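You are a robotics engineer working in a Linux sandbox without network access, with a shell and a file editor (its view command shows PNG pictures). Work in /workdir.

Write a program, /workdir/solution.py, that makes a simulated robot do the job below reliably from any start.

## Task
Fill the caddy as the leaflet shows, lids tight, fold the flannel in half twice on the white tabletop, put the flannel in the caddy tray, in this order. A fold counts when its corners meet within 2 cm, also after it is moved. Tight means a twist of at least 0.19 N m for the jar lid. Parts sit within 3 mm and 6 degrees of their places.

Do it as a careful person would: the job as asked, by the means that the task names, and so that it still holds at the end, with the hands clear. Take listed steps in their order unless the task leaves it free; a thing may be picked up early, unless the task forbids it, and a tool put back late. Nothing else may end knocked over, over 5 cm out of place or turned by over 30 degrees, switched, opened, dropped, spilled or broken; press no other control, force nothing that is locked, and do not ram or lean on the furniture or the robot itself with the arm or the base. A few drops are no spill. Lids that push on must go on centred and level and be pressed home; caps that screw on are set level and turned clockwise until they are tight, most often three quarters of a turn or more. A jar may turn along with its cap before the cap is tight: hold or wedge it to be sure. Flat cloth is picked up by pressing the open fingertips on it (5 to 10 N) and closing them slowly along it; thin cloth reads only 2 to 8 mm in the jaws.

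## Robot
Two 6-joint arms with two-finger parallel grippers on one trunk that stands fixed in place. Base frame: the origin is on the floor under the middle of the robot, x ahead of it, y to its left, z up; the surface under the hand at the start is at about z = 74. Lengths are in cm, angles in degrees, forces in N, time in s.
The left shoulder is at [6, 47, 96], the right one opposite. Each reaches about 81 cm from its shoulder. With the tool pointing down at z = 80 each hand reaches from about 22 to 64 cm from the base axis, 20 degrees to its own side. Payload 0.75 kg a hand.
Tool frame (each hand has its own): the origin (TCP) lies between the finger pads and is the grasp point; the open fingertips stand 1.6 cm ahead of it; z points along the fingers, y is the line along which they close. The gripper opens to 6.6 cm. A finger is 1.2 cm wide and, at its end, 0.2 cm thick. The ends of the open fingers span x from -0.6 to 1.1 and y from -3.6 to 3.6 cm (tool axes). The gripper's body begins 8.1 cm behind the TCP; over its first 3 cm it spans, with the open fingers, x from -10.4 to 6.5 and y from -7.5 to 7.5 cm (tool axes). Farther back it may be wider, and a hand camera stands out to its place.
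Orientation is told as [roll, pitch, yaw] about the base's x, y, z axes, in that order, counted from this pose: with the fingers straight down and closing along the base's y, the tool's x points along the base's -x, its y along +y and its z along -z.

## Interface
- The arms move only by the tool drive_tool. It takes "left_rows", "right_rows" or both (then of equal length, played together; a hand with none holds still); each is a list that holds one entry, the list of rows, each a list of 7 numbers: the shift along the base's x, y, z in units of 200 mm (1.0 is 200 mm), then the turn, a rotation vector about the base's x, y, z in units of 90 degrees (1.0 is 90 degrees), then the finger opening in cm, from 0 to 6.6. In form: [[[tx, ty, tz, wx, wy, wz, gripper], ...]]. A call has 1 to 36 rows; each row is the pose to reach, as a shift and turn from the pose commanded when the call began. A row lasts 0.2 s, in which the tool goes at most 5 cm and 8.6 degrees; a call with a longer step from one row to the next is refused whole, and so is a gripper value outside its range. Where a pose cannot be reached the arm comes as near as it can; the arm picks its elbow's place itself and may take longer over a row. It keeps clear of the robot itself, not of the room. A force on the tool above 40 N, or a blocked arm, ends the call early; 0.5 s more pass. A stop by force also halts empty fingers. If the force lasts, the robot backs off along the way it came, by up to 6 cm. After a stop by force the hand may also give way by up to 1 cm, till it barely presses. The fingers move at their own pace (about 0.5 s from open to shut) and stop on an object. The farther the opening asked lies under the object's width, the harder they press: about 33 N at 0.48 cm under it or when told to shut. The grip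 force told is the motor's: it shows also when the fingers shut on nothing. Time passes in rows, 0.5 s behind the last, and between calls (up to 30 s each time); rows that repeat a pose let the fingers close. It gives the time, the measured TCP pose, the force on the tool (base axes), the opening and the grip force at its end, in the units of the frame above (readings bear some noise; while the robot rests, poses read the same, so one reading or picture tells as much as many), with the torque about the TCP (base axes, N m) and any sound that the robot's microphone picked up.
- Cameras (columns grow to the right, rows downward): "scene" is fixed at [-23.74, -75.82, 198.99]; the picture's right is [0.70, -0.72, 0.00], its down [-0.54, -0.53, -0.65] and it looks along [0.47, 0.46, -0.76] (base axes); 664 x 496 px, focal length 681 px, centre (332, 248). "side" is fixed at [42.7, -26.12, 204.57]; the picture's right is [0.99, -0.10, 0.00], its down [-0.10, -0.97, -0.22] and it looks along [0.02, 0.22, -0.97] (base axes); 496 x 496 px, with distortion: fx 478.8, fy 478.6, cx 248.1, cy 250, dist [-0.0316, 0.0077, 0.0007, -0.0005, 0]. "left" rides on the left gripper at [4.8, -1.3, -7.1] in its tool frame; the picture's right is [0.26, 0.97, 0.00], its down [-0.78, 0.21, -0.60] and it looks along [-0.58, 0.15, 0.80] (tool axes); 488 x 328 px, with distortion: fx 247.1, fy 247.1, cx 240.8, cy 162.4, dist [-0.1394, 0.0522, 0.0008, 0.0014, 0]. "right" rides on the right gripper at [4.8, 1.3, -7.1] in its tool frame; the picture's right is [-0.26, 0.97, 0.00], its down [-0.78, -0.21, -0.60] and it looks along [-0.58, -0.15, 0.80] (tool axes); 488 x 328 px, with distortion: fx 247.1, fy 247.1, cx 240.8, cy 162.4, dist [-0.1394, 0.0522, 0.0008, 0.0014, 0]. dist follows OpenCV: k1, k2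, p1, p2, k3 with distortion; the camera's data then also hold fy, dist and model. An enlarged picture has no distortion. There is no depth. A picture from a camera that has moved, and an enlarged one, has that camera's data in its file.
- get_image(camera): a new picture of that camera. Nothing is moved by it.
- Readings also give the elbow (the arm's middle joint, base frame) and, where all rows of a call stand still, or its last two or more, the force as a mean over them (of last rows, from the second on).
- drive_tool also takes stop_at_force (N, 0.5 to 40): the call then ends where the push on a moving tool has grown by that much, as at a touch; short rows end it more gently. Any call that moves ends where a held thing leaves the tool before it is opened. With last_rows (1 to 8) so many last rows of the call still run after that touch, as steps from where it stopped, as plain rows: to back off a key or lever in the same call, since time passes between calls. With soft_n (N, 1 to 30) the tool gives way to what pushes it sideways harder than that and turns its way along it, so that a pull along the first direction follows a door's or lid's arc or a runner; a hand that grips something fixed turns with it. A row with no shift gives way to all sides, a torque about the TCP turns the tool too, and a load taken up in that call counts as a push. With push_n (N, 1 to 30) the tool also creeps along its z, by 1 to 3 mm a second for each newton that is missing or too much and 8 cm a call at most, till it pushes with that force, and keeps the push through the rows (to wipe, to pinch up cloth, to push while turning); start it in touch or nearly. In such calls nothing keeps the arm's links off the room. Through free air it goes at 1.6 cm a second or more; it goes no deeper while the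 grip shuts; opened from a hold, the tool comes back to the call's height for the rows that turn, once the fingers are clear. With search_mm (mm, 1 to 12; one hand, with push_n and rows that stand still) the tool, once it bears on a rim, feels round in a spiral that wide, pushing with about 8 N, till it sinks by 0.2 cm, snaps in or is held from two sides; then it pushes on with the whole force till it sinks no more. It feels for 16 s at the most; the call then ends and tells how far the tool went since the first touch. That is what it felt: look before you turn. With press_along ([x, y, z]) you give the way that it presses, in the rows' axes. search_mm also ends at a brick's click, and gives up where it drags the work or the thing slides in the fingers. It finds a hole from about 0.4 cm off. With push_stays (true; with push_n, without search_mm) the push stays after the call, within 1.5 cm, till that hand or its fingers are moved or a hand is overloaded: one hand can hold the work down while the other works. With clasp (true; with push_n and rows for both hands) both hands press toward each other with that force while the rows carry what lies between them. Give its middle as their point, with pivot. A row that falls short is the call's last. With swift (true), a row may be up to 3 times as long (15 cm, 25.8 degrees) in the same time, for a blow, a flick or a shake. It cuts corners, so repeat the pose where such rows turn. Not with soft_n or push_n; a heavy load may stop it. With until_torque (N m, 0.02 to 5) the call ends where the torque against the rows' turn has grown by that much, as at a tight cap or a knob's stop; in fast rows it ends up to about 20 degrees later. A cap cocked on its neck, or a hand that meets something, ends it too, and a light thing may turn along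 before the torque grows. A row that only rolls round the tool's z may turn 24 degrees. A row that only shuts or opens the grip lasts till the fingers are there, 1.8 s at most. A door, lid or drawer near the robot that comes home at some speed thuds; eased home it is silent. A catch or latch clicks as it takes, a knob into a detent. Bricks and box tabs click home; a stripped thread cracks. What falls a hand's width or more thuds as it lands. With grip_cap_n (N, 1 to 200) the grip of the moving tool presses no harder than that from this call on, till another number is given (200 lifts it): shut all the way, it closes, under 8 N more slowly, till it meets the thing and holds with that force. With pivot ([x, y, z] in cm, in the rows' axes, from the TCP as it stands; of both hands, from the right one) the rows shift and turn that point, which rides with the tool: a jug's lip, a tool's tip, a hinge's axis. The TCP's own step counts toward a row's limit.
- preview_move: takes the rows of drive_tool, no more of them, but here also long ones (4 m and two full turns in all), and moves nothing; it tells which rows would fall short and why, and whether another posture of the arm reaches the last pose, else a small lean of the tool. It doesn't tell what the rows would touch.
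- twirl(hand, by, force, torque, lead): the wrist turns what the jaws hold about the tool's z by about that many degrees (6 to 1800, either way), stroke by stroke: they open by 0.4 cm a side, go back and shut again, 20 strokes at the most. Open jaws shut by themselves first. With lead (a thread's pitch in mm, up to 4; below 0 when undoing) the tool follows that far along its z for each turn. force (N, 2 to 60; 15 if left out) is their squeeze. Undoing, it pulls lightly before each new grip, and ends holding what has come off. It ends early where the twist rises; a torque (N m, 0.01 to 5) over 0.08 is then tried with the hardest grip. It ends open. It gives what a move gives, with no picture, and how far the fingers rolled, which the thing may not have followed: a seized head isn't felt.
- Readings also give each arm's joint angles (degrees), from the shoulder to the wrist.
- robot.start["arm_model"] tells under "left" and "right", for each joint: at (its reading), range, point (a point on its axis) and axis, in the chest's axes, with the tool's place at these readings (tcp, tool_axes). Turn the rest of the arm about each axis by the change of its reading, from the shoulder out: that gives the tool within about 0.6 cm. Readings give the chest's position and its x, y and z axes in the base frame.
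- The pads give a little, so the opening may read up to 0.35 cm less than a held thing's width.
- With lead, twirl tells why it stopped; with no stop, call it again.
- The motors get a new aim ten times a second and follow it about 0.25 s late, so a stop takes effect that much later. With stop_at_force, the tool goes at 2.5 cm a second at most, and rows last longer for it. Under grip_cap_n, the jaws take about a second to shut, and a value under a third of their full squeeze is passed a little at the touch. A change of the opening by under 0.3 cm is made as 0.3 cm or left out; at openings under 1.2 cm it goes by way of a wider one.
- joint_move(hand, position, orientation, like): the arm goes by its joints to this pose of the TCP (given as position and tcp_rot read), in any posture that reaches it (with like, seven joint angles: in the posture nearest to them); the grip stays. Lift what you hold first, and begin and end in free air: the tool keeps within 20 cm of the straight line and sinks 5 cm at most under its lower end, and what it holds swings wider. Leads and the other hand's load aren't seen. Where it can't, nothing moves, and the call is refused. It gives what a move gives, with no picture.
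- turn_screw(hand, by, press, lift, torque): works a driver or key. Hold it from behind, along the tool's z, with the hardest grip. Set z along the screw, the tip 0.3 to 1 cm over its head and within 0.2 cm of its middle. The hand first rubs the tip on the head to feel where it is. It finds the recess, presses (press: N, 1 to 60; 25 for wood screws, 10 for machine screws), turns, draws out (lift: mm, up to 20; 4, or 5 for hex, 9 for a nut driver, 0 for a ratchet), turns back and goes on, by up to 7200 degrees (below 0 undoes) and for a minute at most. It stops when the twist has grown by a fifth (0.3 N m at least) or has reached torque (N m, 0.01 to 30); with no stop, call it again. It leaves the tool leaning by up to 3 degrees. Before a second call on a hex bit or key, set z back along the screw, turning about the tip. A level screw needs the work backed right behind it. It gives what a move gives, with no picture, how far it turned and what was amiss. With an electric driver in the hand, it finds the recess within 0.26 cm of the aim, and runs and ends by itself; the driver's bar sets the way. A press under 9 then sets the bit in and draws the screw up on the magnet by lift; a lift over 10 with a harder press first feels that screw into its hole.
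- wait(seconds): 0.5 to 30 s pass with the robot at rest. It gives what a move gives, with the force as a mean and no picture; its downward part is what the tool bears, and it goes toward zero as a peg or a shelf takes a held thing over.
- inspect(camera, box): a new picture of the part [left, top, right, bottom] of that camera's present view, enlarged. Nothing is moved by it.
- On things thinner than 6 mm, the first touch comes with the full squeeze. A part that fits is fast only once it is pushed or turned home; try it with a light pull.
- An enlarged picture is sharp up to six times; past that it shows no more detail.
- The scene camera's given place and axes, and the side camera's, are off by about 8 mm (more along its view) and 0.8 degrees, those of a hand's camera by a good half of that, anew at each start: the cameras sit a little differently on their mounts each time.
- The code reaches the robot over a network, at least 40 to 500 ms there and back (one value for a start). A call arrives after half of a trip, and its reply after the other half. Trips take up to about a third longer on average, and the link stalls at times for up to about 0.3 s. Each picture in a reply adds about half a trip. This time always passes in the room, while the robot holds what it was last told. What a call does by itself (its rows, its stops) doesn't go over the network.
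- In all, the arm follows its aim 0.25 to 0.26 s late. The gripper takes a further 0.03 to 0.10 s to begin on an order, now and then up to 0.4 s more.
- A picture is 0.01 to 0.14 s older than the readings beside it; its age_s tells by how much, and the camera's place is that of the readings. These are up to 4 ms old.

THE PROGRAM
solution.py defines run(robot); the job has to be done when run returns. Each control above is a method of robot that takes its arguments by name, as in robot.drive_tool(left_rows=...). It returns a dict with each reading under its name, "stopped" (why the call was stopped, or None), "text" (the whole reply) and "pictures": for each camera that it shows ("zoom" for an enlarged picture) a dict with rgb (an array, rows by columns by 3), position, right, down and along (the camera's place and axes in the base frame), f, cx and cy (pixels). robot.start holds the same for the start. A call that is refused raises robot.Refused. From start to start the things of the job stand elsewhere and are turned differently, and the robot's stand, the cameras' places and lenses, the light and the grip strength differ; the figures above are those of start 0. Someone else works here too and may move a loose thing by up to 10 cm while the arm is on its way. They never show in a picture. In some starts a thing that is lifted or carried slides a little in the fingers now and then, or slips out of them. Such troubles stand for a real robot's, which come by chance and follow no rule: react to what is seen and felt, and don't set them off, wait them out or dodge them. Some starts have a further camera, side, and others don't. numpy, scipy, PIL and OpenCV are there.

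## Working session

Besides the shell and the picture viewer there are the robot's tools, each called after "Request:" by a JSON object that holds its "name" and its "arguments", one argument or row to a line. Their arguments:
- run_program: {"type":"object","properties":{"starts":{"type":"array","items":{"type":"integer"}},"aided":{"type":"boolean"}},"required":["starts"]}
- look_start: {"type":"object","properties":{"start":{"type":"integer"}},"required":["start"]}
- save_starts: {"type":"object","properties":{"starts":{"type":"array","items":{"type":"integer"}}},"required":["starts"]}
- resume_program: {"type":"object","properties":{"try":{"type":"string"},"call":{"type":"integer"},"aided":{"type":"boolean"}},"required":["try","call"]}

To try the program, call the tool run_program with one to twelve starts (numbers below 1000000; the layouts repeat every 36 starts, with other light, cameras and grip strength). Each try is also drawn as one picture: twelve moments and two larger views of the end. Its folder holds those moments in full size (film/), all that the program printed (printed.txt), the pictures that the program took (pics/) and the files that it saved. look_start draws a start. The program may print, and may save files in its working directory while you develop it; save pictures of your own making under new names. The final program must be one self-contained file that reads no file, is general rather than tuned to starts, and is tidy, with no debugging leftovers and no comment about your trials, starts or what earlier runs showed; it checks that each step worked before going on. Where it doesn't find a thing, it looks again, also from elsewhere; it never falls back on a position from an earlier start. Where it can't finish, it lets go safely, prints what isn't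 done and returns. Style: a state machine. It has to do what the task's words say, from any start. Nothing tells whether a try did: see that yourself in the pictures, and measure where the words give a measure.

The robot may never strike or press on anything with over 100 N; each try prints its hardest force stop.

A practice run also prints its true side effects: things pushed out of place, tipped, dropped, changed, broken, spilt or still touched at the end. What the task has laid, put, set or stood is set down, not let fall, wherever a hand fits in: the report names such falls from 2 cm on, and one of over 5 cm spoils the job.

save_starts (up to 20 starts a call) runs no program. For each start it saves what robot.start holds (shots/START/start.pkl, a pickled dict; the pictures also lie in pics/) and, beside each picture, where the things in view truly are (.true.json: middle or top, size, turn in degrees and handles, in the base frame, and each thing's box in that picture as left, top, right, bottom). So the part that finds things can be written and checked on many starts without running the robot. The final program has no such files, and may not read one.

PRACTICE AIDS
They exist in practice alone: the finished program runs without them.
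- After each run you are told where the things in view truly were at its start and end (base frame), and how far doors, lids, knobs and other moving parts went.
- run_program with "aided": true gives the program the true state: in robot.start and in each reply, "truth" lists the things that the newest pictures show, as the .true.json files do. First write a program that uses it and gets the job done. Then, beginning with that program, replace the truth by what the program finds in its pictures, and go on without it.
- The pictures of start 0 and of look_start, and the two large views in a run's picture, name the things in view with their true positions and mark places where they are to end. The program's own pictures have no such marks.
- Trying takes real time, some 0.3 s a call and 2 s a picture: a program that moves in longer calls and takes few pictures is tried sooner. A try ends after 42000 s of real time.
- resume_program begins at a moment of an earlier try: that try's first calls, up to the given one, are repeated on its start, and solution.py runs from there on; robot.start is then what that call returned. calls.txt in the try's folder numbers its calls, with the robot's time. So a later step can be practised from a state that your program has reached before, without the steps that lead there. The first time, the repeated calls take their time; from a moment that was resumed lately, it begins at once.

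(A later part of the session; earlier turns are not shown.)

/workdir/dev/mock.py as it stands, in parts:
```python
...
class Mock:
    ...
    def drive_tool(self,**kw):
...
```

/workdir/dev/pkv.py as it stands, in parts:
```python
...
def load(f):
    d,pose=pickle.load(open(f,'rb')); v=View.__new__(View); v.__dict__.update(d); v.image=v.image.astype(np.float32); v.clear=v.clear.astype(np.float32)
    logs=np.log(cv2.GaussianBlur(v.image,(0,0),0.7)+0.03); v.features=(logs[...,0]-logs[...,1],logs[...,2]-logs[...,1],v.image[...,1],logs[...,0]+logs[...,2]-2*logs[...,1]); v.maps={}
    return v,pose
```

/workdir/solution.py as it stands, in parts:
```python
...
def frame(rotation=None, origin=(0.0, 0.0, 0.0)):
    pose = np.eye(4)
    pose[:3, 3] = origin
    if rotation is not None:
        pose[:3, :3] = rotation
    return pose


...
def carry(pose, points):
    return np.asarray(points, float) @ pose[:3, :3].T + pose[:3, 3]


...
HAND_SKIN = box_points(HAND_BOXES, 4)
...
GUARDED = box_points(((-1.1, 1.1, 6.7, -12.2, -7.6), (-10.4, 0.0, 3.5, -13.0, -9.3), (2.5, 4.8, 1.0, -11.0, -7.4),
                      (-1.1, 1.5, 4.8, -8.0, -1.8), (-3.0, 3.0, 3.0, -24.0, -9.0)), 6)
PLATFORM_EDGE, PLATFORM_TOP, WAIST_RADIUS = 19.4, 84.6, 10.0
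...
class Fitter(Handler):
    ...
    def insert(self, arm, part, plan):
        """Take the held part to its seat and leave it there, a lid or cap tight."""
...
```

```bash
cd /workdir && cat src/37_parts.py src/50_bench.py src/55_scout.py
```

```text
# ---------------------------------------------------------------- the loose parts

class Part:
    """A round part, described from the middle of its foot upward.

    Each entry of the profile is a radius, a height and the material of the
    surface up to the next entry (None where its look varies). The fingertips
    hold it at the height hold, where the jaws read width; between them it can
    swing about the height pivot.
    """

    def __init__(self, name, colour, hold, width, *profile):
        self.name, self.colour, self.hold, self.width = name, colour, hold, width
        self.radii, self.heights = np.array([entry[:2] for entry in profile], float).T
        self.heights += 1e-3 * np.arange(len(profile))
        self.materials = np.array([entry[2] or "?" for entry in profile[:-1]] + [""])
        self.radius, self.top = self.radii.max(), self.heights.max()
        self.pivot = self.heights[np.isclose(2 * self.radii, width)].max()
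        levels = np.linspace(0, len(profile) - 1, 4 * len(profile) - 3)
        rings = {(round(np.interp(k, range(len(profile)), self.radii), 1),
                  round(2 * np.interp(k, range(len(profile)), self.heights)) / 2) for k in levels}
        self.skin = np.vstack([with_height(circle(round(5 * r) + 4) * r, min(z, self.top)) for r, z in sorted(rings)])
        self.outline = np.vstack([with_height(circle(10) * 1.06 * r, z)
                                  for r, z in zip(self.radii, self.heights) if r > 0.5])

    def first_hit(self, eye, points):
        """For rays from the eye: where they meet the part (1 is at the point), and what material."""
        rise, way = np.diff(self.heights), (points - eye)[:, None]
        slope = np.diff(self.radii) / rise
        r0, r1 = self.radii[:-1] + slope * (eye[2] - self.heights[:-1]), slope * way[..., 2]
        a, b = (way[..., :2] ** 2).sum(-1) - r1 ** 2, way[..., :2] @ eye[:2] - r0 * r1
        square = b * b - a * (eye[:2] @ eye[:2] - r0 ** 2)
        far = (np.multiply.outer([-1, 1], np.sqrt(np.maximum(square, 0))) - b) / np.where(a == 0, 1e-9, a)
        share = (eye[2] + far * way[..., 2] - self.heights[:-1]) / rise
        far = np.where((square >= 0) & (share >= 0) & (share <= 1), far, np.inf).min(0)
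        return far.min(1), self.materials[np.where(np.isfinite(far.min(1)), far.argmin(1), -1)]

    def contours(self, eye):
        """Points, with their tangents, on the profile's circles and on the outlines of its walls."""
        points, along = [], []
        for k, (r, z) in enumerate(zip(self.radii, self.heights)):
            if r > 0.2:
                ring = circle(round(16 * r) + 16)
                points.append(with_height(ring * r, z))
                along.append(np.cross(UP, with_height(ring, 0.0)))
            if k and abs(z - self.heights[k - 1]) > 0.4:
                slope = (r - self.radii[k - 1]) / (z - self.heights[k - 1])
                cosine = (r + slope * (eye[2] - z)) / max(length(eye[:2]), 1e-6)
                for side in (-1, 1) if abs(cosine) < 1 else ():
                    out = toward(heading(eye) + side * math.acos(cosine))
                    ends = out * self.radii[k - 1:k + 1, None] + UP * self.heights[k - 1:k + 1, None]
                    line = np.linspace(*ends, round(3 * length(ends[1] - ends[0])) + 3)[1:-1]
                    points.append(line)
                    along.append(np.tile(unit(ends[1] - ends[0]), (len(line), 1)))
        return np.vstack(points), np.vstack(along)

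    def edges(self, view, pose, lowest=0.0):
        """The part's edges, from that height up, that this camera can see."""
        eye = carry(inverse(pose), view.eye)
        points, along = self.contours(eye)
        across, distance = unit(np.cross(along, points - eye)), length(points - eye)
        pixel = across * (distance / view.focal[0])[:, None]
        (inner, outer), further = ([self.first_hit(eye, points + side * step * pixel)[1] for side in (-1, 1)]
                                   for step in (0.2, 1.2))
        keep = (((self.first_hit(eye, points)[0] - 1) * distance > -0.1) & (inner != outer)
                & (inner == further[0]) & (outer == further[1]) & (inner != "?") & (outer != "?")
                & (points[:, 2] >= lowest))
        swap = inner == ""
        return Edges(points[keep], along[keep], np.where(swap[:, None], -across, across)[keep],
                     np.where(swap, outer, inner)[keep], np.where(swap, inner, outer)[keep])


JAR = Part("jar", "shade", 2.8, 5.2,
           (0, 0, "grey"), (2.52, 0, "grey"), (2.6, 0.1, "grey"), (2.6, 4.35, "white"), (2.42, 4.6, "grey"),
           (2.42, 5.6, "white"), (2.17, 5.6, "grey"), (2.17, 0.3, "grey"), (0, 0.3, None))
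SIEVE = Part("sieve", "red", 3.8, 1.36,
             (0, 0, "red"), (1.85, 0, "red"), (1.93, 1.4, "red"), (1.8, 1.47, "red"), (0.3, 0.3, "red"),
             (0.3, 3.45, "red"), (0.68, 3.45, "red"), (0.68, 4.6, "red"), (0.58, 4.7, "red"), (0, 4.7, None))
LID = Part("lid", "deep teal", 0.35, 5.6,
           (0, 0, "teal"), (2.8, 0, "teal"), (2.8, 1.4, "teal"), (2.7, 1.5, "teal"), (0, 1.5, None))
BOTTLE = Part("bottle", "deep blue", 4.6, 3.2,
              (0, 0, "blue"), (1.5, 0, "blue"), (1.6, 0.12, "blue"), (1.6, 2.9, None), (1.6, 5.9, "blue"),
              (1.6, 6.9, "blue"), (1.48, 7.25, "blue"), (1.15, 7.55, "blue"), (0.8, 7.6, "light"),
              (0.8, 8.3, "light"), (0.3, 8.3, "light"), (0.24, 9.0, "light"), (0, 9.0, None))
CAP = Part("cap", "deep yellow", 0.45, 2.2,
           (0, 0, "yellow"), (1.1, 0, "yellow"), (1.1, 1.78, "yellow"), (0.98, 1.9, "yellow"), (0, 1.9, None))
LOUPE = Part("loupe", "black", 3.2, 4.1,
             (0, 0, "slate"), (1.5, 0, "slate"), (1.5, 1.75, None), (1.5, 2.25, "slate"), (1.52, 2.4, "slate"),
             (2.05, 4.3, "slate"), (2.0, 4.4, "slate"), (1.85, 4.4, None), (0, 1.0, None))
BRUSH = Part("brush", "lit beech", 3.4, 1.6,
             (0, 0, "beech"), (0.7, 0, "beech"), (0.8, 0.15, "beech"), (0.8, 5.4, "beech"), (0.68, 5.85, None),
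             (0.66, 7.15, "black"), (0.82, 9.0, "black"), (0, 9.1, None))
PARTS = (JAR, SIEVE, LID, BOTTLE, CAP, LOUPE, BRUSH)


def colour_blobs(view, part):
    """Places of patches that have the part's colour and about its size; stout cores first, then the largest."""
    mask = (view.material(part.colour) * view.clear > 0.5).astype(np.uint8)
    span = max(3, round(0.8 * part.radius * view.focal[0] / max(view.eye[2] - TABLE_Z, 10.0)))
    whole, found = part.radius * (2 * part.top + math.pi * part.radius), []
    for patches in (cv2.morphologyEx(mask, cv2.MORPH_OPEN, cv2.getStructuringElement(cv2.MORPH_ELLIPSE, (span, span))),
                    cv2.morphologyEx(mask, cv2.MORPH_CLOSE, np.ones((3, 3), np.uint8))):
        _, _, stats, middles = cv2.connectedComponentsWithStats(patches)
        places = view.on_level(middles[1:], TABLE_Z + part.top / 2)
        areas = stats[1:, cv2.CC_STAT_AREA] * (length(places - view.eye) / view.focal[0]) ** 2
        found += [places[k] for k in np.argsort(-areas) if 0.02 * whole < areas[k] < 2.5 * whole
                  and all(length(places[k] - other) > 0.5 for other in found)]
    return found


def fit_standing(view, part, place, doubt, height_doubt=0.12):
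    """Fit the upright part near a place that is off by up to doubt cm."""
    pose = frame(None, place)
    reach = view.focal[0] * doubt / length(place + part.top / 2 * UP - view.eye)
    if reach > 8:
        middle = place + part.top / 2 * UP
        shift = best_shift(view, pose, part.edges(view, pose), reach)
        pose = shifted(pose, view.on_level(view.project(middle) + shift, middle[2]) - middle)
    reaches = [r for r in (12, 8, 5) if r < reach / 2] + [4, 3, 2]
    return fit_model([view], part.edges, lambda v: shifted(pose, v), [1.0, 1.0, height_doubt], reaches)


def convinces(fit, part, expected=False):
    """Whether enough of the part's edges were found; shadows easily pass for the white jar's."""
    support, count = (0.58, 60) if part is JAR else (0.42, 15)
    return fit.support > (0.27 if expected else support) and fit.count >= count


def merit(fit):
    return fit.support * fit.count ** 0.5
# ---------------------------------------------------------------- what stands where

# Where each part's foot belongs, in the caddy's frame.
SEATS = {part: np.array([*HOLES[hole][:2], HOLE_FLOOR + rise]) for part, hole, rise in (
    (JAR, "jar", 0.0), (SIEVE, "jar", 0.4), (LID, "jar", 4.5), (BOTTLE, "bottle", 0.0),
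    (CAP, "bottle", 7.7), (LOUPE, "loupe", 0.0), (BRUSH, "brush", 0.0))}
CADDY_RIM = with_height(rectangle(CADDY_HALF, 30)[0], CADDY_TOP)

# The gripper's rail, bracket, camera and wrist as boxes (tool axes): least and most x, half width, back and front z.
HAND_BOXES = ((-3.5, 3.5, 7.5, -12.0, -8.1), (-10.4, 0.0, 3.5, -14.0, -8.1), (2.5, 6.8, 3.7, -11.0, -6.0),
              (-4.0, 4.0, 4.0, -24.0, -8.1))
HAND_CORNERS = np.array([(x, side * y, z) for x, y, z in (
    (-10.4, 4, -8.1), (-10.4, 3, -14), (6.8, 4, -6), (-3, 7.5, -8.1), (3, 7.5, -8.1), (0, 4, 1.6)) for side in (-1, 1)])


def box_points(boxes, count):
    return np.array([point for low, high, half, back, front in boxes for point in itertools.product(
        np.linspace(low, high, count), np.linspace(-half, half, count + 1), np.linspace(back, front, count))])


HAND_SKIN = box_points(HAND_BOXES, 4)

# What the robot keeps off its own platform and waist joints: rail, bracket, camera, open fingers and wrist.
GUARDED = box_points(((-1.1, 1.1, 6.7, -12.2, -7.6), (-10.4, 0.0, 3.5, -13.0, -9.3), (2.5, 4.8, 1.0, -11.0, -7.4),
                      (-1.1, 1.5, 4.8, -8.0, -1.8), (-3.0, 3.0, 3.0, -24.0, -9.0)), 6)
PLATFORM_EDGE, PLATFORM_TOP, WAIST_RADIUS = 19.4, 84.6, 10.0


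def hand_gap(points, width):
    """How far the hand, open that wide, stays from points given in its own frame."""
    x, y, z = points[:, 0], np.abs(points[:, 1]), points[:, 2]
    low, high, thick = (np.interp(-z, -FINGER[:, 0], FINGER[:, k]) for k in (1, 2, 3))
    boxes = ((low, high, width / 2 + thick, -8.1, FINGER[0, 0]), *HAND_BOXES)
    return min(np.max([a - x, x - b, y - half, back - z, z - front], axis=0).min(initial=9.0)
               for a, b, half, back, front in boxes)


class Bench:
    """The parts' places, and a map of where the tabletop is bare or covered by the flannel."""

    STEP = 0.4

    def __init__(self, eyes):
        self.eyes = eyes
        self.loose = {}
        self.seated = []
        self.grid = table_grid(self.STEP)
        self.bare = np.zeros(self.grid.shape[:2], bool)
        self.cloth = np.zeros(self.grid.shape[:2], bool)
        self.sharpness = np.zeros(self.grid.shape[:2])
        self.far = np.array([58.0, 63.0])

    def seat(self, part):
        return carry(self.eyes.caddy, SEATS[part])

    def standing(self, but=()):
        """Each known part with the place of its foot."""
        places = {**self.loose, **{part: self.seat(part) for part in self.seated}}
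        return {part: place for part, place in places.items() if part not in but}

    def hide_parts(self, view, but=()):
        for part, place in self.standing(but).items():
            view.hide(part.outline + place)

    def caddy_rim(self):
        return carry(self.eyes.caddy, CADDY_RIM)

    def obstacles(self, but=(), caddy=True):
        return np.vstack([self.caddy_rim() if caddy else np.zeros((0, 3))]
                         + [part.skin + place for part, place in self.standing(but).items()])

    def room_gap(self, pose):
        """How far the hand stays inside the space above the things; far below zero if it meets the robot."""
        x, y, z = carry(pose, HAND_CORNERS).T
        guarded = carry(pose, GUARDED)
        gap = min((guarded[:, ::2] - (PLATFORM_EDGE, PLATFORM_TOP)).max(1).min(),
                  *(length((guarded - arm.kin.shoulder)[:, :2]).min() - WAIST_RADIUS for arm in self.eyes.rig.arms))
        far = self.far[0] if self.eyes.caddy is None else max(self.far[0], self.caddy_rim()[:, 0].max() + 1.0)
        return -9.0 if gap < 0 else min((far + 0.3 * (z - TABLE_Z) - x).min() + 1.0, (self.far[1] - y).min() + 1.0,
                                        gap + 0.9)

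    def chart(self, view):
        """Enter what a picture shows of the tabletop, where it shows it best."""
        uv = view.project(self.grid)
        sight = self.grid - view.eye
        sharpness = ((sample(view.clear, uv) > 0.99) * (unit(sight) @ view.pose[:3, 2] > 0.6)
                     * np.abs(sight[..., 2]) / length(sight) ** 2)
        better = sharpness > self.sharpness
        self.bare[better] = sample(view.material("table"), uv)[better] > 0.5
        self.cloth[better] = sample(view.material("purple"), uv)[better] > 0.5
        self.sharpness[better] = sharpness[better]

    def cloth_under(self, part):
        """The flannel's middle if the part's foot reaches onto the flannel as charted, else None."""
        count, labels, stats, _ = cv2.connectedComponentsWithStats(self.cloth.astype(np.uint8))
        if count < 2:
            return None
        box = cv2.minAreaRect(self.grid[labels == 1 + stats[1:, cv2.CC_STAT_AREA].argmax(), :2].astype(np.float32))
        inside = cv2.pointPolygonTest(cv2.boxPoints(box), self.loose[part][:2].tolist(), True)
        dbg('UNDER', part.name, -inside - part.radius)  #dbg
        return at_height(box[0], TABLE_Z) if inside > -part.radius - self.STEP else None

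    def detect(self, view, part):
        """The best fit of a loose, upright part anywhere in the picture, or None."""
        fits = []
        for place in [p for p in colour_blobs(view, part)
                      if self.may_stand_at(p) and angle_between(view.eye - p, UP) < 52][:8]:
            fit = fit_standing(view, part, at_height(place, TABLE_Z), 1.0 + part.top / 5)
            if convinces(fit, part) and self.may_stand_at(fit.pose[:3, 3]):
                fits.append(fit)
        return max(fits, key=merit, default=None)

    def may_stand_at(self, place):
        in_caddy = np.all(np.abs(carry(inverse(self.eyes.caddy), place)[:2]) < CADDY_HALF)
        return 18.0 < place[0] < 72.0 and -45.0 < place[1] < 68.0 and not in_caddy

    def put(self, part, place):
        self.loose[part] = at_height(place, TABLE_Z)
        self.far = np.maximum(self.far, place[:2] + [part.radius + 2.0, 3.6])

    def free_spots(self, part):
        """Places where the part could stand within both hands' reach, the handiest first."""
        size = 2 * math.ceil((part.radius + 0.6) / self.STEP) + 1
        disc = cv2.getStructuringElement(cv2.MORPH_ELLIPSE, (size, size))
        bare = cv2.morphologyEx(self.bare.astype(np.uint8), cv2.MORPH_CLOSE, np.ones((3, 3), np.uint8))
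        on_bare, on_top = (cv2.erode(mask, disc)[::3, ::3] > 0 for mask in (bare, bare | self.cloth))
        spots = self.grid[::3, ::3]
        reach = np.max([length((spots - arm.kin.shoulder)[..., :2]) for arm in self.eyes.rig.arms], axis=0)
        cost = np.maximum(reach, 54.0) + 0.05 * reach + 12.0 * ~on_bare + np.maximum(26.0 - spots[..., 0], 0)
        for other, place in self.standing([part]).items():
            cost += 3.0 * np.maximum(5.0 + other.radius + part.radius / 2 - length((spots - place)[..., :2]), 0)
        off_caddy = (np.abs(carry(inverse(self.eyes.caddy), spots)[..., :2]) - CADDY_HALF).max(-1)
        usable = on_top & (reach < 64.0) & (off_caddy > part.radius + 2.5)
        return spots[usable][np.argsort(cost[usable])]
# ---------------------------------------------------------------- looking for things

class Scout:
    """Moves the cameras about to calibrate the arms and to find caddy and parts."""

    TRAVEL_Z = TABLE_Z + 14.5

    def __init__(self, rig, eyes, bench):
        self.rig, self.eyes, self.bench = rig, eyes, bench

    def travel(self, arm, goal, level=TRAVEL_Z, grip=None, pace=4.0):
        """Go to a pose, passing over the things with the TCP no lower than that level."""
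        ends = [arm.drawn_in(shifted(pose, max(level - pose[2, 3], 0) * UP)) for pose in (arm.pose, goal)]
        goals = ends[:1] * bool(arm.place[2] < level - 0.5) + ends[1:] + [goal] * bool(goal[2, 3] < level)
        self.rig.move(arm, *goals, pace=pace, grip=grip)

    def park(self, arm):
        """Take a hand out of the other one's way."""
        place = np.array([30.0, 42.0, 102.0] if arm is self.rig.left else [28.0, -50.0, 102.0])
        if length(arm.place - place) > 3 and arm.place[1] * np.sign(place[1]) < 32:
            self.travel(arm, frame(hand_rotation(arm.bearing(place)), place), pace=4.5)

    def hover(self, arm, x, y, height):
        """Bring the camera as near above a point of the table as the arm gets; False if it cannot."""
        yaw = math.radians(-15 if arm is self.rig.left else 15)
        target = np.array([x, y, TABLE_Z])
        for lean in np.radians([0, 10, 20, 30, 40]):
            pose = aim_camera(arm, hand_rotation(yaw, lean, arm.bearing(target)), target, height + 8.0, 0.36)
            if arm.reaches(pose, 36) and self.bench.room_gap(pose) > 0:
                if abs(y) < 25 or y * arm.kin.shoulder[1] < 0:
                    self.park(self.rig.other(arm))
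                self.travel(arm, pose, pace=4.5)
                return True
        return False

    def overlook(self, arm, x, y, height=28.0):
        return self.eyes.look(arm.side) if self.hover(arm, x, y, height) else None

    def update(self, view, best):
        """Enter the parts that the picture shows better than best ({part: merit}) tells."""
        for part in PARTS:
            fit = None if part in self.bench.seated else self.bench.detect(view, part)
            if fit and merit(fit) > best.get(part, 0):
                best[part] = merit(fit)
                self.bench.put(part, fit.pose[:3, 3])

    def survey(self, wanted=PARTS):
        """Look over the table until the wanted parts are found, and chart it anew."""
        left, right = self.rig.arms
        self.bench.sharpness[:] = 0
        best = {}
        lookouts = [(right, 27, -5), (right, 42, -5), (left, 27, 18), (left, 30, 42), (left, 41, 36), (left, 53, 33),
                    (left, 50, 50), (left, 36, 54), (left, 24, 34), (left, 48, 18), (left, 60, 42), (right, 28, -25),
                    (right, 54, -15)]
        for count, (arm, x, y) in enumerate(lookouts):
            if count >= 6 and all(part in best for part in wanted):
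                break
            view = self.overlook(arm, x, y)
            if view:
                self.bench.chart(view)
                self.update(view, best)
                dbg('survey', arm.side, x, y, {p.name: round(m, 1) for p, m in best.items()})  #dbg
        missing = [part.name for part in wanted if part not in best]
        if missing:
            raise Trouble("not found: " + ", ".join(missing))

    def locate(self, arm, part):
        """Look from above where the part was last seen; failing that, everywhere."""
        best = {}
        view = self.overlook(arm, *self.bench.loose[part][:2], 20.0) if part in self.bench.loose else None
        if view:
            self.update(view, best)
        if part not in best:
            self.survey([part])

    def caddy_view(self, view, guess, least=35):
        """Take the caddy's stand from a picture, if that many of its edges pin it down near the guess."""
        last, self.eyes.caddy = self.eyes.caddy, guess
        self.bench.hide_parts(view)
        fit = sight_caddy(view, guess, 4.0)
        dbg('caddy_view', fit.support, fit.count, table_values(fit.pose), fit.spread[[0, 1, 5]])  #dbg
        seen = (fit.support > 0.6 and fit.count > least and fit.spread[:2].max() < 0.6
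                and angle_between(fit.pose[:3, 2], UP) < 7)
        self.eyes.caddy = table_pose(*table_values(fit.pose)) if seen else last
        return seen

    def caddy_unmoved(self, view):
        self.bench.hide_parts(view)
        fit = sight_caddy(view, self.eyes.caddy, 1.0)
        dbg('unmoved', fit.support, fit.count, fit.pose[:3, 3] - self.eyes.caddy[:3, 3])  #dbg
        return fit.support > 0.7 and fit.count > 12 and length(fit.pose[:2, 3] - self.eyes.caddy[:2, 3]) < 2.0

    def find_caddy(self, look=None, least=90, aside=0.0):
        """Search for the caddy anywhere on the right hand's side of the table, aiming that far to its right."""
        arm, last = self.rig.right, self.eyes.caddy
        near = [] if last is None else [tuple(last[:2, 3])]
        for x, y in near + [(42, -28), (50, -22), (36, -36), (52, -36), (34, -18)]:
            if self.hover(arm, x, y - aside, 32.0):
                view = look() if look else self.eyes.look(arm.side)
                if self.caddy_view(view, search_caddy(view, last), least):
                    return
        raise Trouble("the caddy is not in sight")

    def calibrate(self):
        """Show the caddy to each hand's camera from many sides, and fit the arms to the pictures."""
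        self.eyes.sightings = []
        self.find_caddy()
        for arm in (self.rig.right, self.rig.left):
            self.park(self.rig.other(arm))
            for pose in calibration_poses(arm, self.eyes.caddy, 8):
                self.rig.move(arm, pose, pace=4.5)
                radius, doubt = (26.0, 9.0) if self.eyes.count(arm) < 2 else (21.0, 5.0)
                view = self.eyes.look(arm.side, carry(self.eyes.caddy, 2 * UP), radius)
                self.eyes.note(arm, arm.q.copy(), view, doubt)
            self.eyes.reconcile()
            if self.eyes.count(arm) < 6 or self.eyes.count(self.rig.right) < 6:
                raise Trouble("the pictures of the caddy do not agree")
```

```bash
cd /workdir && cat dev/pm.sh dev/pk.py; cd runs/194_start10101/pics && /workdir/dev/pm.sh 328 3 127_zoom.png 135_right.png 137_right.png 139_right.png 151_right.png 153_right.png 158_right.png 161_right.png 174_right.png; ls /workdir/view/m.png; ls ../film
```

```text
#!/bin/bash
# usage: pm.sh height cols file...   (files relative to runs/)
cd /workdir; h=$1; c=$2; shift 2; python3 - <<P
import glob,cv2,numpy as np
ims=[]
for n in "$*".split():
    for f in sorted(glob.glob('runs/'+n)):
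        im=cv2.imread(f); H=$h; W=H*7//5; s=min(H/im.shape[0],W/im.shape[1]); im=cv2.resize(im,None,fx=s,fy=s,interpolation=cv2.INTER_AREA); o=np.zeros((H,W,3),np.uint8); o[:im.shape[0],:im.shape[1]]=im[:H,:W]
        cv2.putText(o,f.split('start')[1].replace('pics/','')[:-4],(3,14),0,.5,(0,200,255),1); ims.append(o)
while len(ims)%$c: ims.append(ims[0]*0)
cv2.imwrite('view/m.png',np.vstack([np.hstack(ims[i:i+$c]) for i in range(0,len(ims),$c)]))
P
"""pk.py height cols RUN:call,call -> view/m.png, for runs without a log (pictures matched through calls.txt)"""
import sys,glob,os,cv2,numpy as np
H,cols=int(sys.argv[1]),int(sys.argv[2]); ims=[]
for a in sys.argv[3:]:
    run,n=a.split(':'); fs=sorted((f for f in glob.glob('/workdir/runs/%s/pics/*.png'%run) if not os.path.basename(f).startswith('000')),key=lambda f:int(os.path.basename(f).split('_')[0]))
    ks=[int(l.split()[0]) for l in open('/workdir/runs/%s/calls.txt'%run) if 'get_image' in l or 'inspect' in l]
    for k in n.split(','):
        k,f=next((m,f) for m,f in zip(ks,fs) if m>=int(k)); im=cv2.imread(f); im=cv2.resize(im,(int(H*1.49),H),interpolation=cv2.INTER_CUBIC)
        cv2.putText(im,'%s:%d %s'%(run.split('start')[1],k,os.path.basename(f)[:-4]),(4,16),0,.55,(0,255,255),1); ims.append(im)
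while len(ims)%cols: ims.append(0*ims[0])
cv2.imwrite('/workdir/view/m.png',np.vstack([np.hstack(ims[k:k+cols]) for k in range(0,len(ims),cols)]))
/workdir/view/m.png
00_0s.png
01_17s.png
02_37s.png
03_57s.png
04_86s.png
05_105s.png
06_117s.png
07_139s.png
08_168s.png
09_199s.png
10_236s.png
11_271s.pngTraceback (most recent call last):
  File "<stdin>", line 8, in <module>
    return _nx.concatenate(arrs, 0, dtype=dtype, casting=casting)
           ~~~~~~~~~~~~~~~^^^^^^^^^^^^^^^^^^^^^^^^^^^^^^^^^^^^^^^
ValueError: need at least one array to concatenate
```

```bash
cd /workdir && python3 dev/pk.py 328 3 194_start10101:102,109,111,113,123,125,129,132,143
```

```text
(no output)
```

View /workdir/view/m.png

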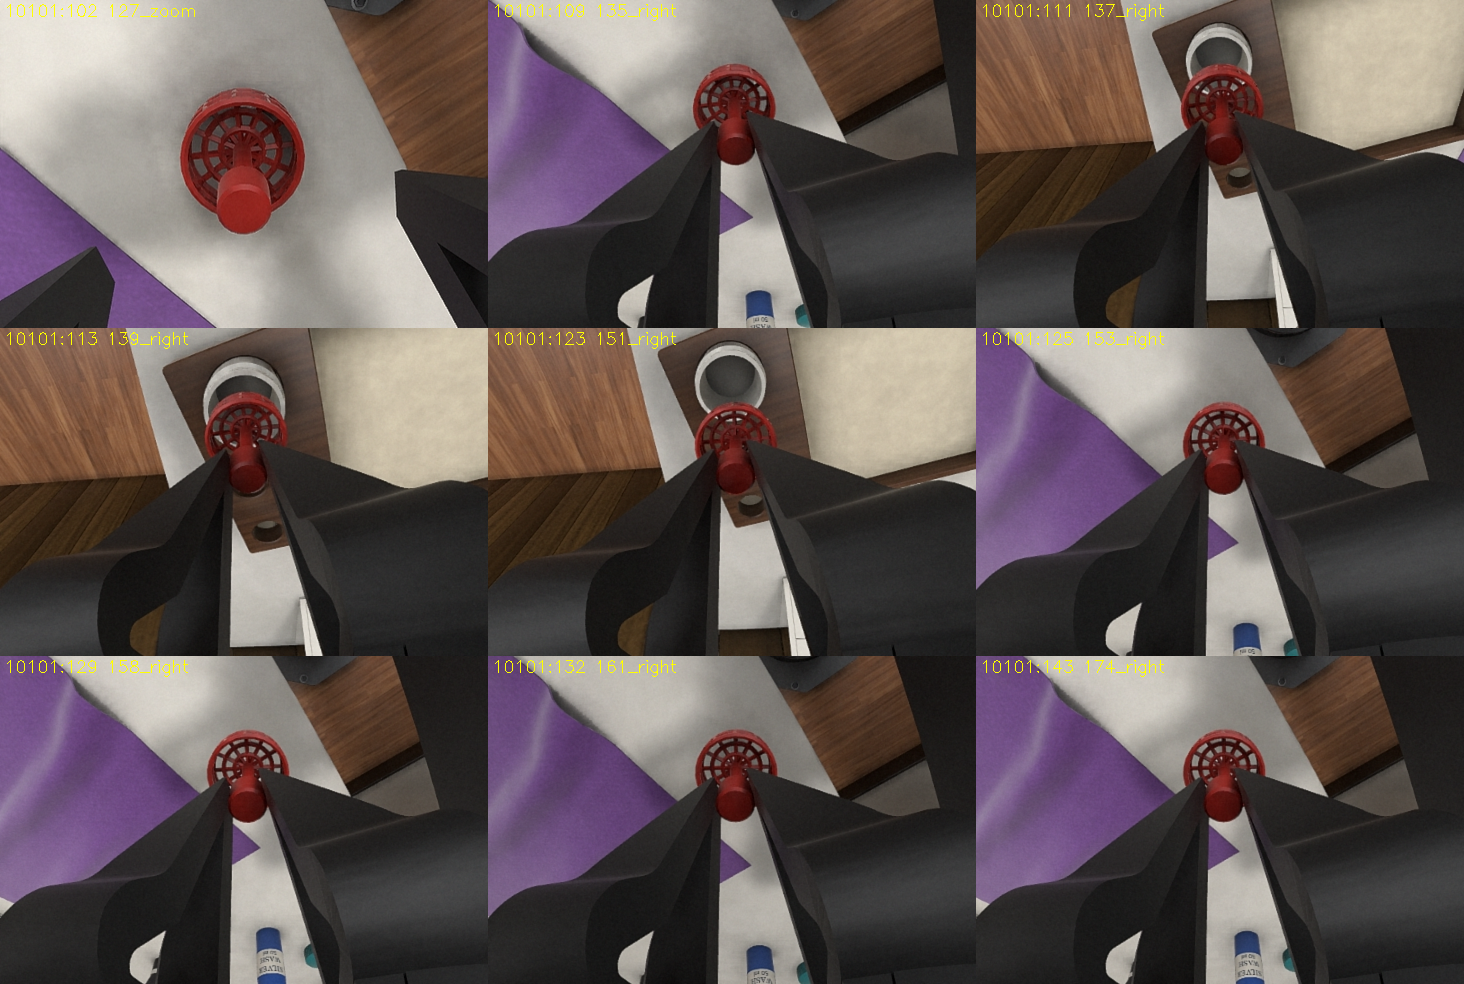

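```bash
cd /workdir && dev/pm.sh 600 2 194_start10101/film/10_236s.png 194_start10101/film/11_271s.png; cat dev/exp88.py | head -60; cat dev/rs.py | head -120
```

```text
def main(robot):
    robot=Logged(robot); job=Job(robot); job.run()
    key='/workdir/cache/c2_'+'_'.join(str(v) for v in robot.start['left_position']+robot.start['right_position'])
    job.scout.park(job.rig.right); job.eyes.look('scene'); tell(robot,job.eyes,*NAME.values())
_cal=Job.calibrate
def _calibrate(self):
    nxt=_cal(self); robot=self.robot
    _pk.dump((self.eyes.errors,self.eyes.caddy),open('/workdir/cache/c2_'+'_'.join(str(v) for v in robot.start['left_position']+robot.start['right_position']),'wb'))
    return nxt
_calibrate.__name__='calibrate'; Job.calibrate=_calibrate
def resumed_cloth(raw):
    """finds the run and call that this resume starts from, and restores the job from its log"""
    import glob,re
    want=np.array(raw.start['right_position']+raw.start['left_position']); best=(9,)
    for run in open('/workdir/cache/sources').read().split():
        for d in glob.glob('/workdir/runs/%s'%run):
            f=open(d+'/log.pkl','rb'); last=None
            try:
                while True:
                    k,name,_,e=_pk.load(f); last=e if 'right_position' in e else last
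                    best=min(best,(length(np.array(last['right_position']+last['left_position'])-want)+abs(last['t']-raw.start['t'])/300,-k,d.split('/')[-1]))
            except EOFError: pass
    _,n,run=best; n=-n; robot,job=resumed_job(raw,run); job.to_do=[]; job.bench.seated=list(PARTS); job.eyes.look('scene'); c=robot.truth['caddy']
    if length(job.eyes.caddy[:2,3]-c['centre'][:2])>1.5: job.eyes.caddy=table_pose(*c['centre'][:2],c['yaw'])
    for l in open('/workdir/runs/%s/debug.txt'%run):
        if l.startswith('SEEN'):
            w=l.replace('[',' ').replace(']',' ').split()
            if int(w[1])<=n+1: job.folds=int(w[2]); job.flannel=Outline.placed(*map(float,w[3:6]),SHEET/(1+(job.folds>0)),SHEET/(1+(job.folds>1))); job.drags=int(job.folds==1 and abs(float(w[5]))>45)
    dbg('FROM',run,n,best[0]); return robot,job
```

View /workdir/view/m.png

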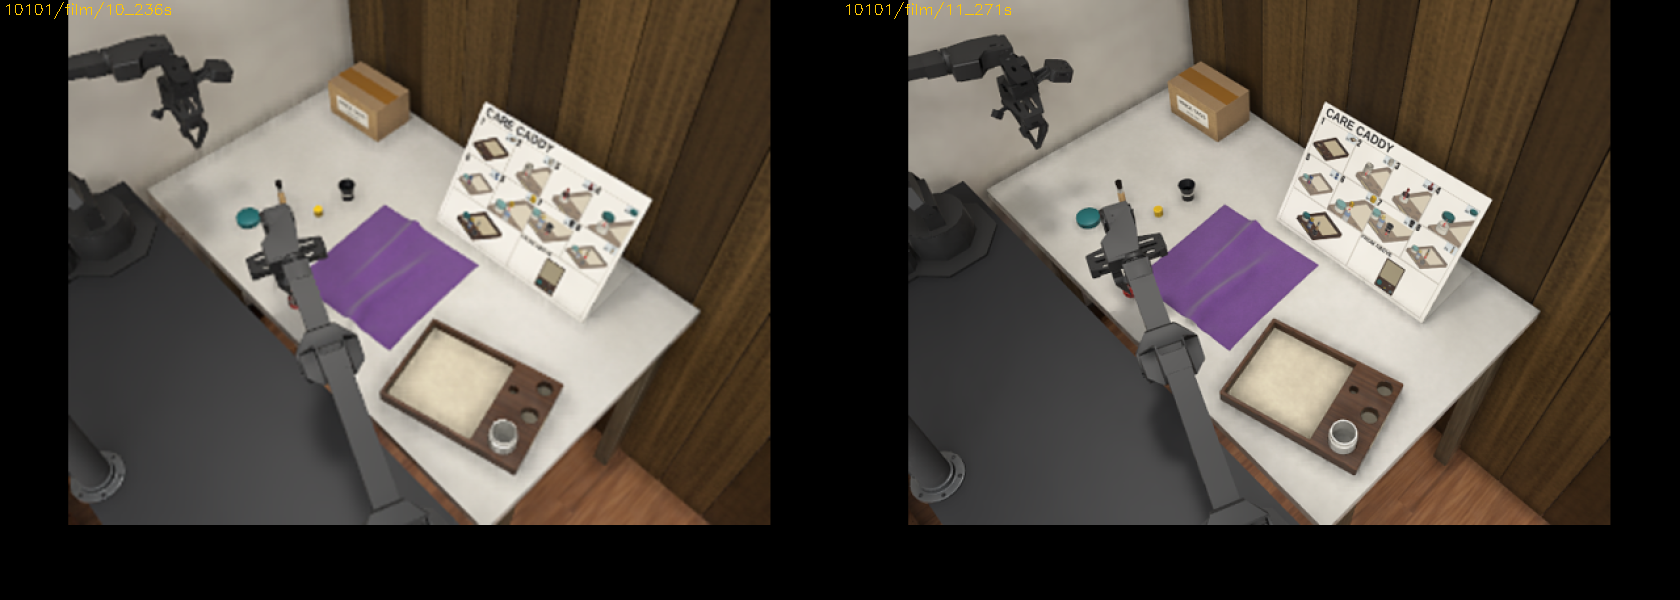

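```bash
cd /workdir && cat > dev/tq48.py <<'E'
import json,sys,numpy as np
sys.path.insert(0,'/workdir')
from solution import *
np.set_printoptions(precision=2,suppress=True)
mount=frame(np.array([[-0.26,0.97,0],[-0.78,-0.21,-0.60],[-0.58,-0.15,0.80]]).T,[4.8,1.3,-7.1])
for n in ['127_zoom','135_right','139_right','151_right','153_right','158_right','161_right','166_right','169_right','174_right']:
    d=json.load(open('runs/194_start10101/pics/%s.json'%n))
    cam=frame(np.array([d['right'],d['down'],d['along']]).T,d['position'])
    h=cam@np.linalg.inv(mount)
    g=carry(h,GUARDED); gap=(g[:,::2]-(PLATFORM_EDGE,PLATFORM_TOP)).max(1)
    k=gap.argmin()
    s=carry(h,HAND_SKIN); gs=(s[:,::2]-(PLATFORM_EDGE,PLATFORM_TOP)).max(1)
    print(n,h[:3,3],'z',h[:3,2],'x',h[:3,0],'gap',round(gap[k],2),GUARDED[k],g[k],'skin',round(gs.min(),2),HAND_SKIN[gs.argmin()])
E
python3 dev/tq48.py; cat dev/mk2.sh dev/final.sh; cat dev/c2.sh; grep -n "def resumed_job" -A40 dev/*.py | head -80
```

```text
127_zoom [26.39  7.5  82.36] z [-0.04  0.05 -1.  ] x [-0.33 -0.94 -0.03] gap 2.06 [ 1.5  4.8 -1.8] [21.46  7.58 84.42] skin 3.65 [ 6.8   1.85 -6.  ]
135_right [26.43  7.53 81.58] z [-0.05  0.04 -1.  ] x [-0.33 -0.94 -0.02] gap 2.12 [ 1.5  4.8 -1.8] [21.52  7.65 83.66] skin 3.09 [ 6.8  3.7 -6. ]
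139_right [ 35.94 -40.7   87.89] z [ 0.02  0.05 -1.  ] x [-0.98 -0.18 -0.03] gap 11.48 [ 4.8   1.   -8.12] [ 30.88 -40.98  95.92] skin 9.29 [ 6.8  3.7 -6. ]
151_right [ 36.49 -40.51  91.17] z [ 0.03  0.06 -1.  ] x [-0.98 -0.18 -0.03] gap 13.73 [ 4.8 -1.  -7.4] [ 31.78 -42.79  98.33] skin 12.11 [ 6.8 -3.7 -6. ]
153_right [26.34  8.11 83.05] z [-0.08 -0.03 -1.  ] x [-0.31 -0.94  0.06] gap 2.1 [ 1.5  4.8 -1.8] [21.5   8.28 85.3 ] skin 4.81 [ 3.93  1.85 -6.  ]
158_right [26.55  8.52 85.14] z [-0.07 -0.   -1.  ] x [-0.31 -0.94  0.03] gap 2.7 [ 0.46  4.8  -1.8 ] [22.01  9.59 87.3 ] skin 6.64 [ 3.93  0.   -6.  ]
161_right [26.39  8.19 83.48] z [-0.08 -0.03 -1.  ] x [-0.32 -0.94  0.05] gap 2.14 [ 1.5  4.8 -1.8] [21.54  8.38 85.7 ] skin 5.13 [ 2.5   1.85 -6.  ]
166_right [26.58  8.44 85.01] z [-0.07 -0.01 -1.  ] x [-0.31 -0.94  0.03] gap 2.57 [ 0.98  4.8  -1.8 ] [21.87  9.04 87.17] skin 6.53 [ 3.93  0.   -6.  ]
169_right [26.22  7.95 82.99] z [-0.08 -0.04 -1.  ] x [-0.31 -0.94  0.07] gap 1.97 [ 1.5  4.8 -1.8] [21.37  8.14 85.22] skin 4.76 [ 3.93  1.85 -6.  ]
174_right [26.6   8.27 85.  ] z [-0.07 -0.01 -1.  ] x [-0.31 -0.94  0.04] gap 2.56 [ 0.98  4.8  -1.8 ] [21.9   8.89 87.16] skin 6.54 [ 3.93  0.   -6.  ]
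#!/bin/bash
cd /workdir; rm -f cache/count; cat src/*.py dev/harness.py dev/calib0.py dev/show.py "$@" > solution.py; python3 -m py_compile solution.py && echo ok
#!/bin/bash
cd /workdir; python3 - <<'Q'
import glob
parts=[''.join(l for l in open(f) if not l.rstrip().endswith('#dbg')).strip('\n') for f in sorted(glob.glob('src/*.py'))]
open('solution.py','w').write('\n\n\n'.join(parts)+'\n')
Q
python3 -m py_compile solution.py && wc -l solution.py; grep -nE "dbg|spy_|show\(|tell\(|open\(" solution.py
#!/bin/bash
# compact cloth results of a run
cd /workdir; for d in runs/$1*; do echo -n "${d#runs/*start}: "; tr '\n' ' ' < $d/debug.txt | grep -oE "gaps \[[^]]*\]|ramp [0-9.]+ Q( [-0-9.]+){2}|(under|lifted|s[3-9]) d( [-0-9.]+){3}|clamp [0-9.]+ Q-tip( [-0-9.]+){3} d( [-0-9.]+){3}|seen err( [-0-9.]+){2}|Q-tip( [-0-9.]+){3} Emoved( [-0-9.]+){2}|end SPREAD [0-9.]+ Q-E( [-0-9.]+){3}|scoop [0-9.]+|AGAIN|true( [0-9]+\.[0-9]){4}|TRAY [^|]*|tray SPREAD [0-9.]+|TROUBLE [0-9]+" | awk '/gaps/{g=$0;next} {if(g)printf "%s|",g; g=""; printf "%s|",$0}' | sed 's/SPREAD //g; s/  */ /g'; echo; done
dev/calib0.py:16:def resumed_job(raw,run):
dev/calib0.py-17-    robot=Logged(raw); now=robot.start; robot.start=_pk.load(open('/workdir/runs/%s/log.pkl'%run,'rb'))[3]
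dev/calib0.py-18-    for c,p in robot.start['pictures'].items():
dev/calib0.py-19-        f='/workdir/runs/%s/pics/000_%s.png'%(run,c)
dev/calib0.py-20-        p['rgb']=cv2.imread(f)[:,:,::-1] if _os.path.exists(f) else _pk.load(open('/workdir/shots/%s/start.pkl'%run.split('start')[1],'rb'))['pictures'][c]['rgb']
dev/calib0.py-21-    job=Job(robot); cached_calibration(robot,job.rig,job.eyes,job.scout); job.calibrated=True
dev/calib0.py-22-    for a in job.rig.arms: a.read(now); a.lag=a.slack(a.q)[0]; a.grip=min(a.width,6.6)
dev/calib0.py-23-    return robot,job
```

```bash
cd /workdir && cat > solution.py <<'E'
def run(robot):
    def tell(r):
        print(r['stopped'], r['right_position'], r['right_tcp_rot'], r['right_contact_force'], r['right_moment'], r['right_joint angles'], r['right_elbow'])
        print('   ', [l for l in r['text'].split('\n') if not l.startswith(('left_','right_','chest','t:'))])
    tell(robot.start)
    for k in range(8):
        r=robot.drive_tool(right_rows=[[[0,0,-0.01,0,0,0,0],[0,0,-0.02,0,0,0,0]]]); tell(r)
        if r['stopped']: break
    robot.get_image(camera='scene')
    robot.inspect(camera='scene',box=[130,170,330,370])
    try: robot.get_image(camera='side')
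    except Exception as e: print(e)
E
```

```text
(no output)
```

Request:
{"name": "resume_program", "arguments": {
  "try": "194_start10101",
  "call": 124,
  "aided": true
}}

```text
start 10101: the program ran to its end; ended at 240 s after 11 calls; force stops 0; side effects: soak sieve is still touched; picture: runs/195_start10101/film.png
truly, at the start (base frame, cm): caddy middle [39.7, -29.6, 75.5], turned 15.0 degrees; soaking jar middle [31.7, 21.8, 76.8], turned 30.0 degrees; ring sieve middle [27.0, 7.2, 76.3], turned -28.0 degrees; silver wash bottle middle [39.2, 30.1, 78.5], turned 151.0 degrees; eye loupe middle [56.8, 28.0, 76.2], turned 35.0 degrees; ring brush middle [43.5, 36.0, 78.5], turned -54.0 degrees; jar lid middle [35.2, 38.6, 74.7], turned 11.0 degrees; bottle cap middle [48.3, 28.7, 75.0], turned 127.0 degrees; flannel middle [48.2, 4.5, 74.2], its own corners [[31.9, 17.2, 74.1], [34.9, -11.2, 74.3], [64.5, -8.3, 74.1], [61.6, 20.2, 74.1]], 96% lying open; white tabletop top [56.2, 7.5, 74.0], turned -90.0 degrees; caddy tray top [38.6, -25.2, 74.8], turned 15.0 degrees
truly, at the end (base frame, cm): caddy middle [39.7, -29.6, 75.5], turned 15.0 degrees; soaking jar middle [36.0, -40.9, 77.6], turned -47.0 degrees; ring sieve middle [26.8, 7.4, 76.4], turned -31.0 degrees; silver wash bottle middle [39.2, 30.1, 78.5], turned 151.0 degrees; eye loupe middle [56.8, 28.0, 76.2], turned 35.0 degrees; ring brush middle [43.5, 36.0, 78.5], turned -54.0 degrees; jar lid middle [35.2, 38.6, 74.7], turned 11.0 degrees; bottle cap middle [48.3, 28.7, 75.0], turned 127.0 degrees; flannel middle [48.2, 4.5, 74.2], its own corners [[31.9, 17.2, 74.1], [34.9, -11.2, 74.3], [64.5, -8.3, 74.1], [61.6, 20.2, 74.1]], 96% lying open; white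 tabletop top [56.2, 7.5, 74.0], turned -90.0 degrees; caddy tray top [38.6, -25.2, 74.8], turned 15.0 degrees
None [26.36, 8.12, 83.13] [4.3, 3.4, 71.5] [-5.5, -14.0, 7.1] [-0.19, 0.16, 0.06] [68.3, 67.8, 0.0, 20.0, 4.2, 95.9, -2.8] [17.11, -19.09, 101.8]
    ["right joints allow a turn about the tool's z of: [170.0, -170.0]"]
None [26.41, 8.22, 82.66] [4.3, 3.1, 71.4] [-3.2, -7.4, 7.3] [-0.19, 0.14, 0.03] [68.3, 67.7, 0.0, 20.9, 4.2, 94.7, -2.8] [17.11, -19.09, 101.8]
    ["right joints allow a turn about the tool's z of: [170.0, -170.0]"]
None [26.38, 8.13, 82.06] [4.3, 3.4, 71.3] [-1.8, -5.7, 6.0] [-0.21, 0.13, -0.04] [68.3, 67.7, 0.0, 22.1, 4.2, 93.8, -2.8] [17.09, -19.11, 101.91]
    ["right joints allow a turn about the tool's z of: [170.0, -170.0]"]
None [26.42, 8.22, 82.16] [4.3, 3.1, 71.6] [-5.0, -13.3, 7.3] [-0.23, 0.18, 0.02] [68.3, 67.7, 0.0, 21.9, 4.1, 93.7, -3.1] [17.09, -19.11, 101.91]
    ["right joints allow a turn about the tool's z of: [170.0, -170.0]"]
None [26.3, 7.97, 80.76] [4.4, 3.9, 71.6] [-0.7, -1.3, 3.7] [-0.2, 0.12, -0.01] [68.3, 68.1, 0.0, 23.8, 4.2, 92.2, -3.1] [17.11, -19.08, 101.6]
    ["right joints allow a turn about the tool's z of: [170.0, -170.0]"]
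None [26.25, 7.81, 79.9] [4.4, 4.4, 71.7] [1.5, 3.5, 3.4] [-0.2, 0.18, 0.01] [68.3, 68.4, 0.0, 25.0, 4.2, 91.3, -3.4] [17.1, -18.99, 101.51]
    ["right joints allow a turn about the tool's z of: [170.0, -170.0]"]
None [26.23, 7.72, 79.47] [4.4, 4.5, 71.7] [-4.0, -11.6, 2.5] [-0.04, 0.1, -0.03] [68.3, 68.4, 0.0, 25.8, 4.2, 90.6, -3.4] [17.1, -18.99, 101.51]
    ["right joints allow a turn about the tool's z of: [170.0, -170.0]"]
None [26.29, 7.89, 79.33] [4.4, 4.1, 71.7] [0.6, 3.4, 10.9] [-0.35, 0.16, 0.0] [68.3, 68.6, 0.0, 25.6, 4.2, 90.2, -3.5] [17.11, -19.0, 101.39]
    ["right joints allow a turn about the tool's z of: [170.0, -170.0]"]
None [26.36, 8.06, 79.4] [4.4, 3.6, 71.8] [-2.8, -9.1, 6.0] [-0.16, 0.11, -0.02] [68.3, 68.5, 0.0, 25.6, 4.1, 89.7, -3.6] [17.11, -19.0, 101.39]
    ["right joints allow a turn about the tool's z of: [170.0, -170.0]"]
```

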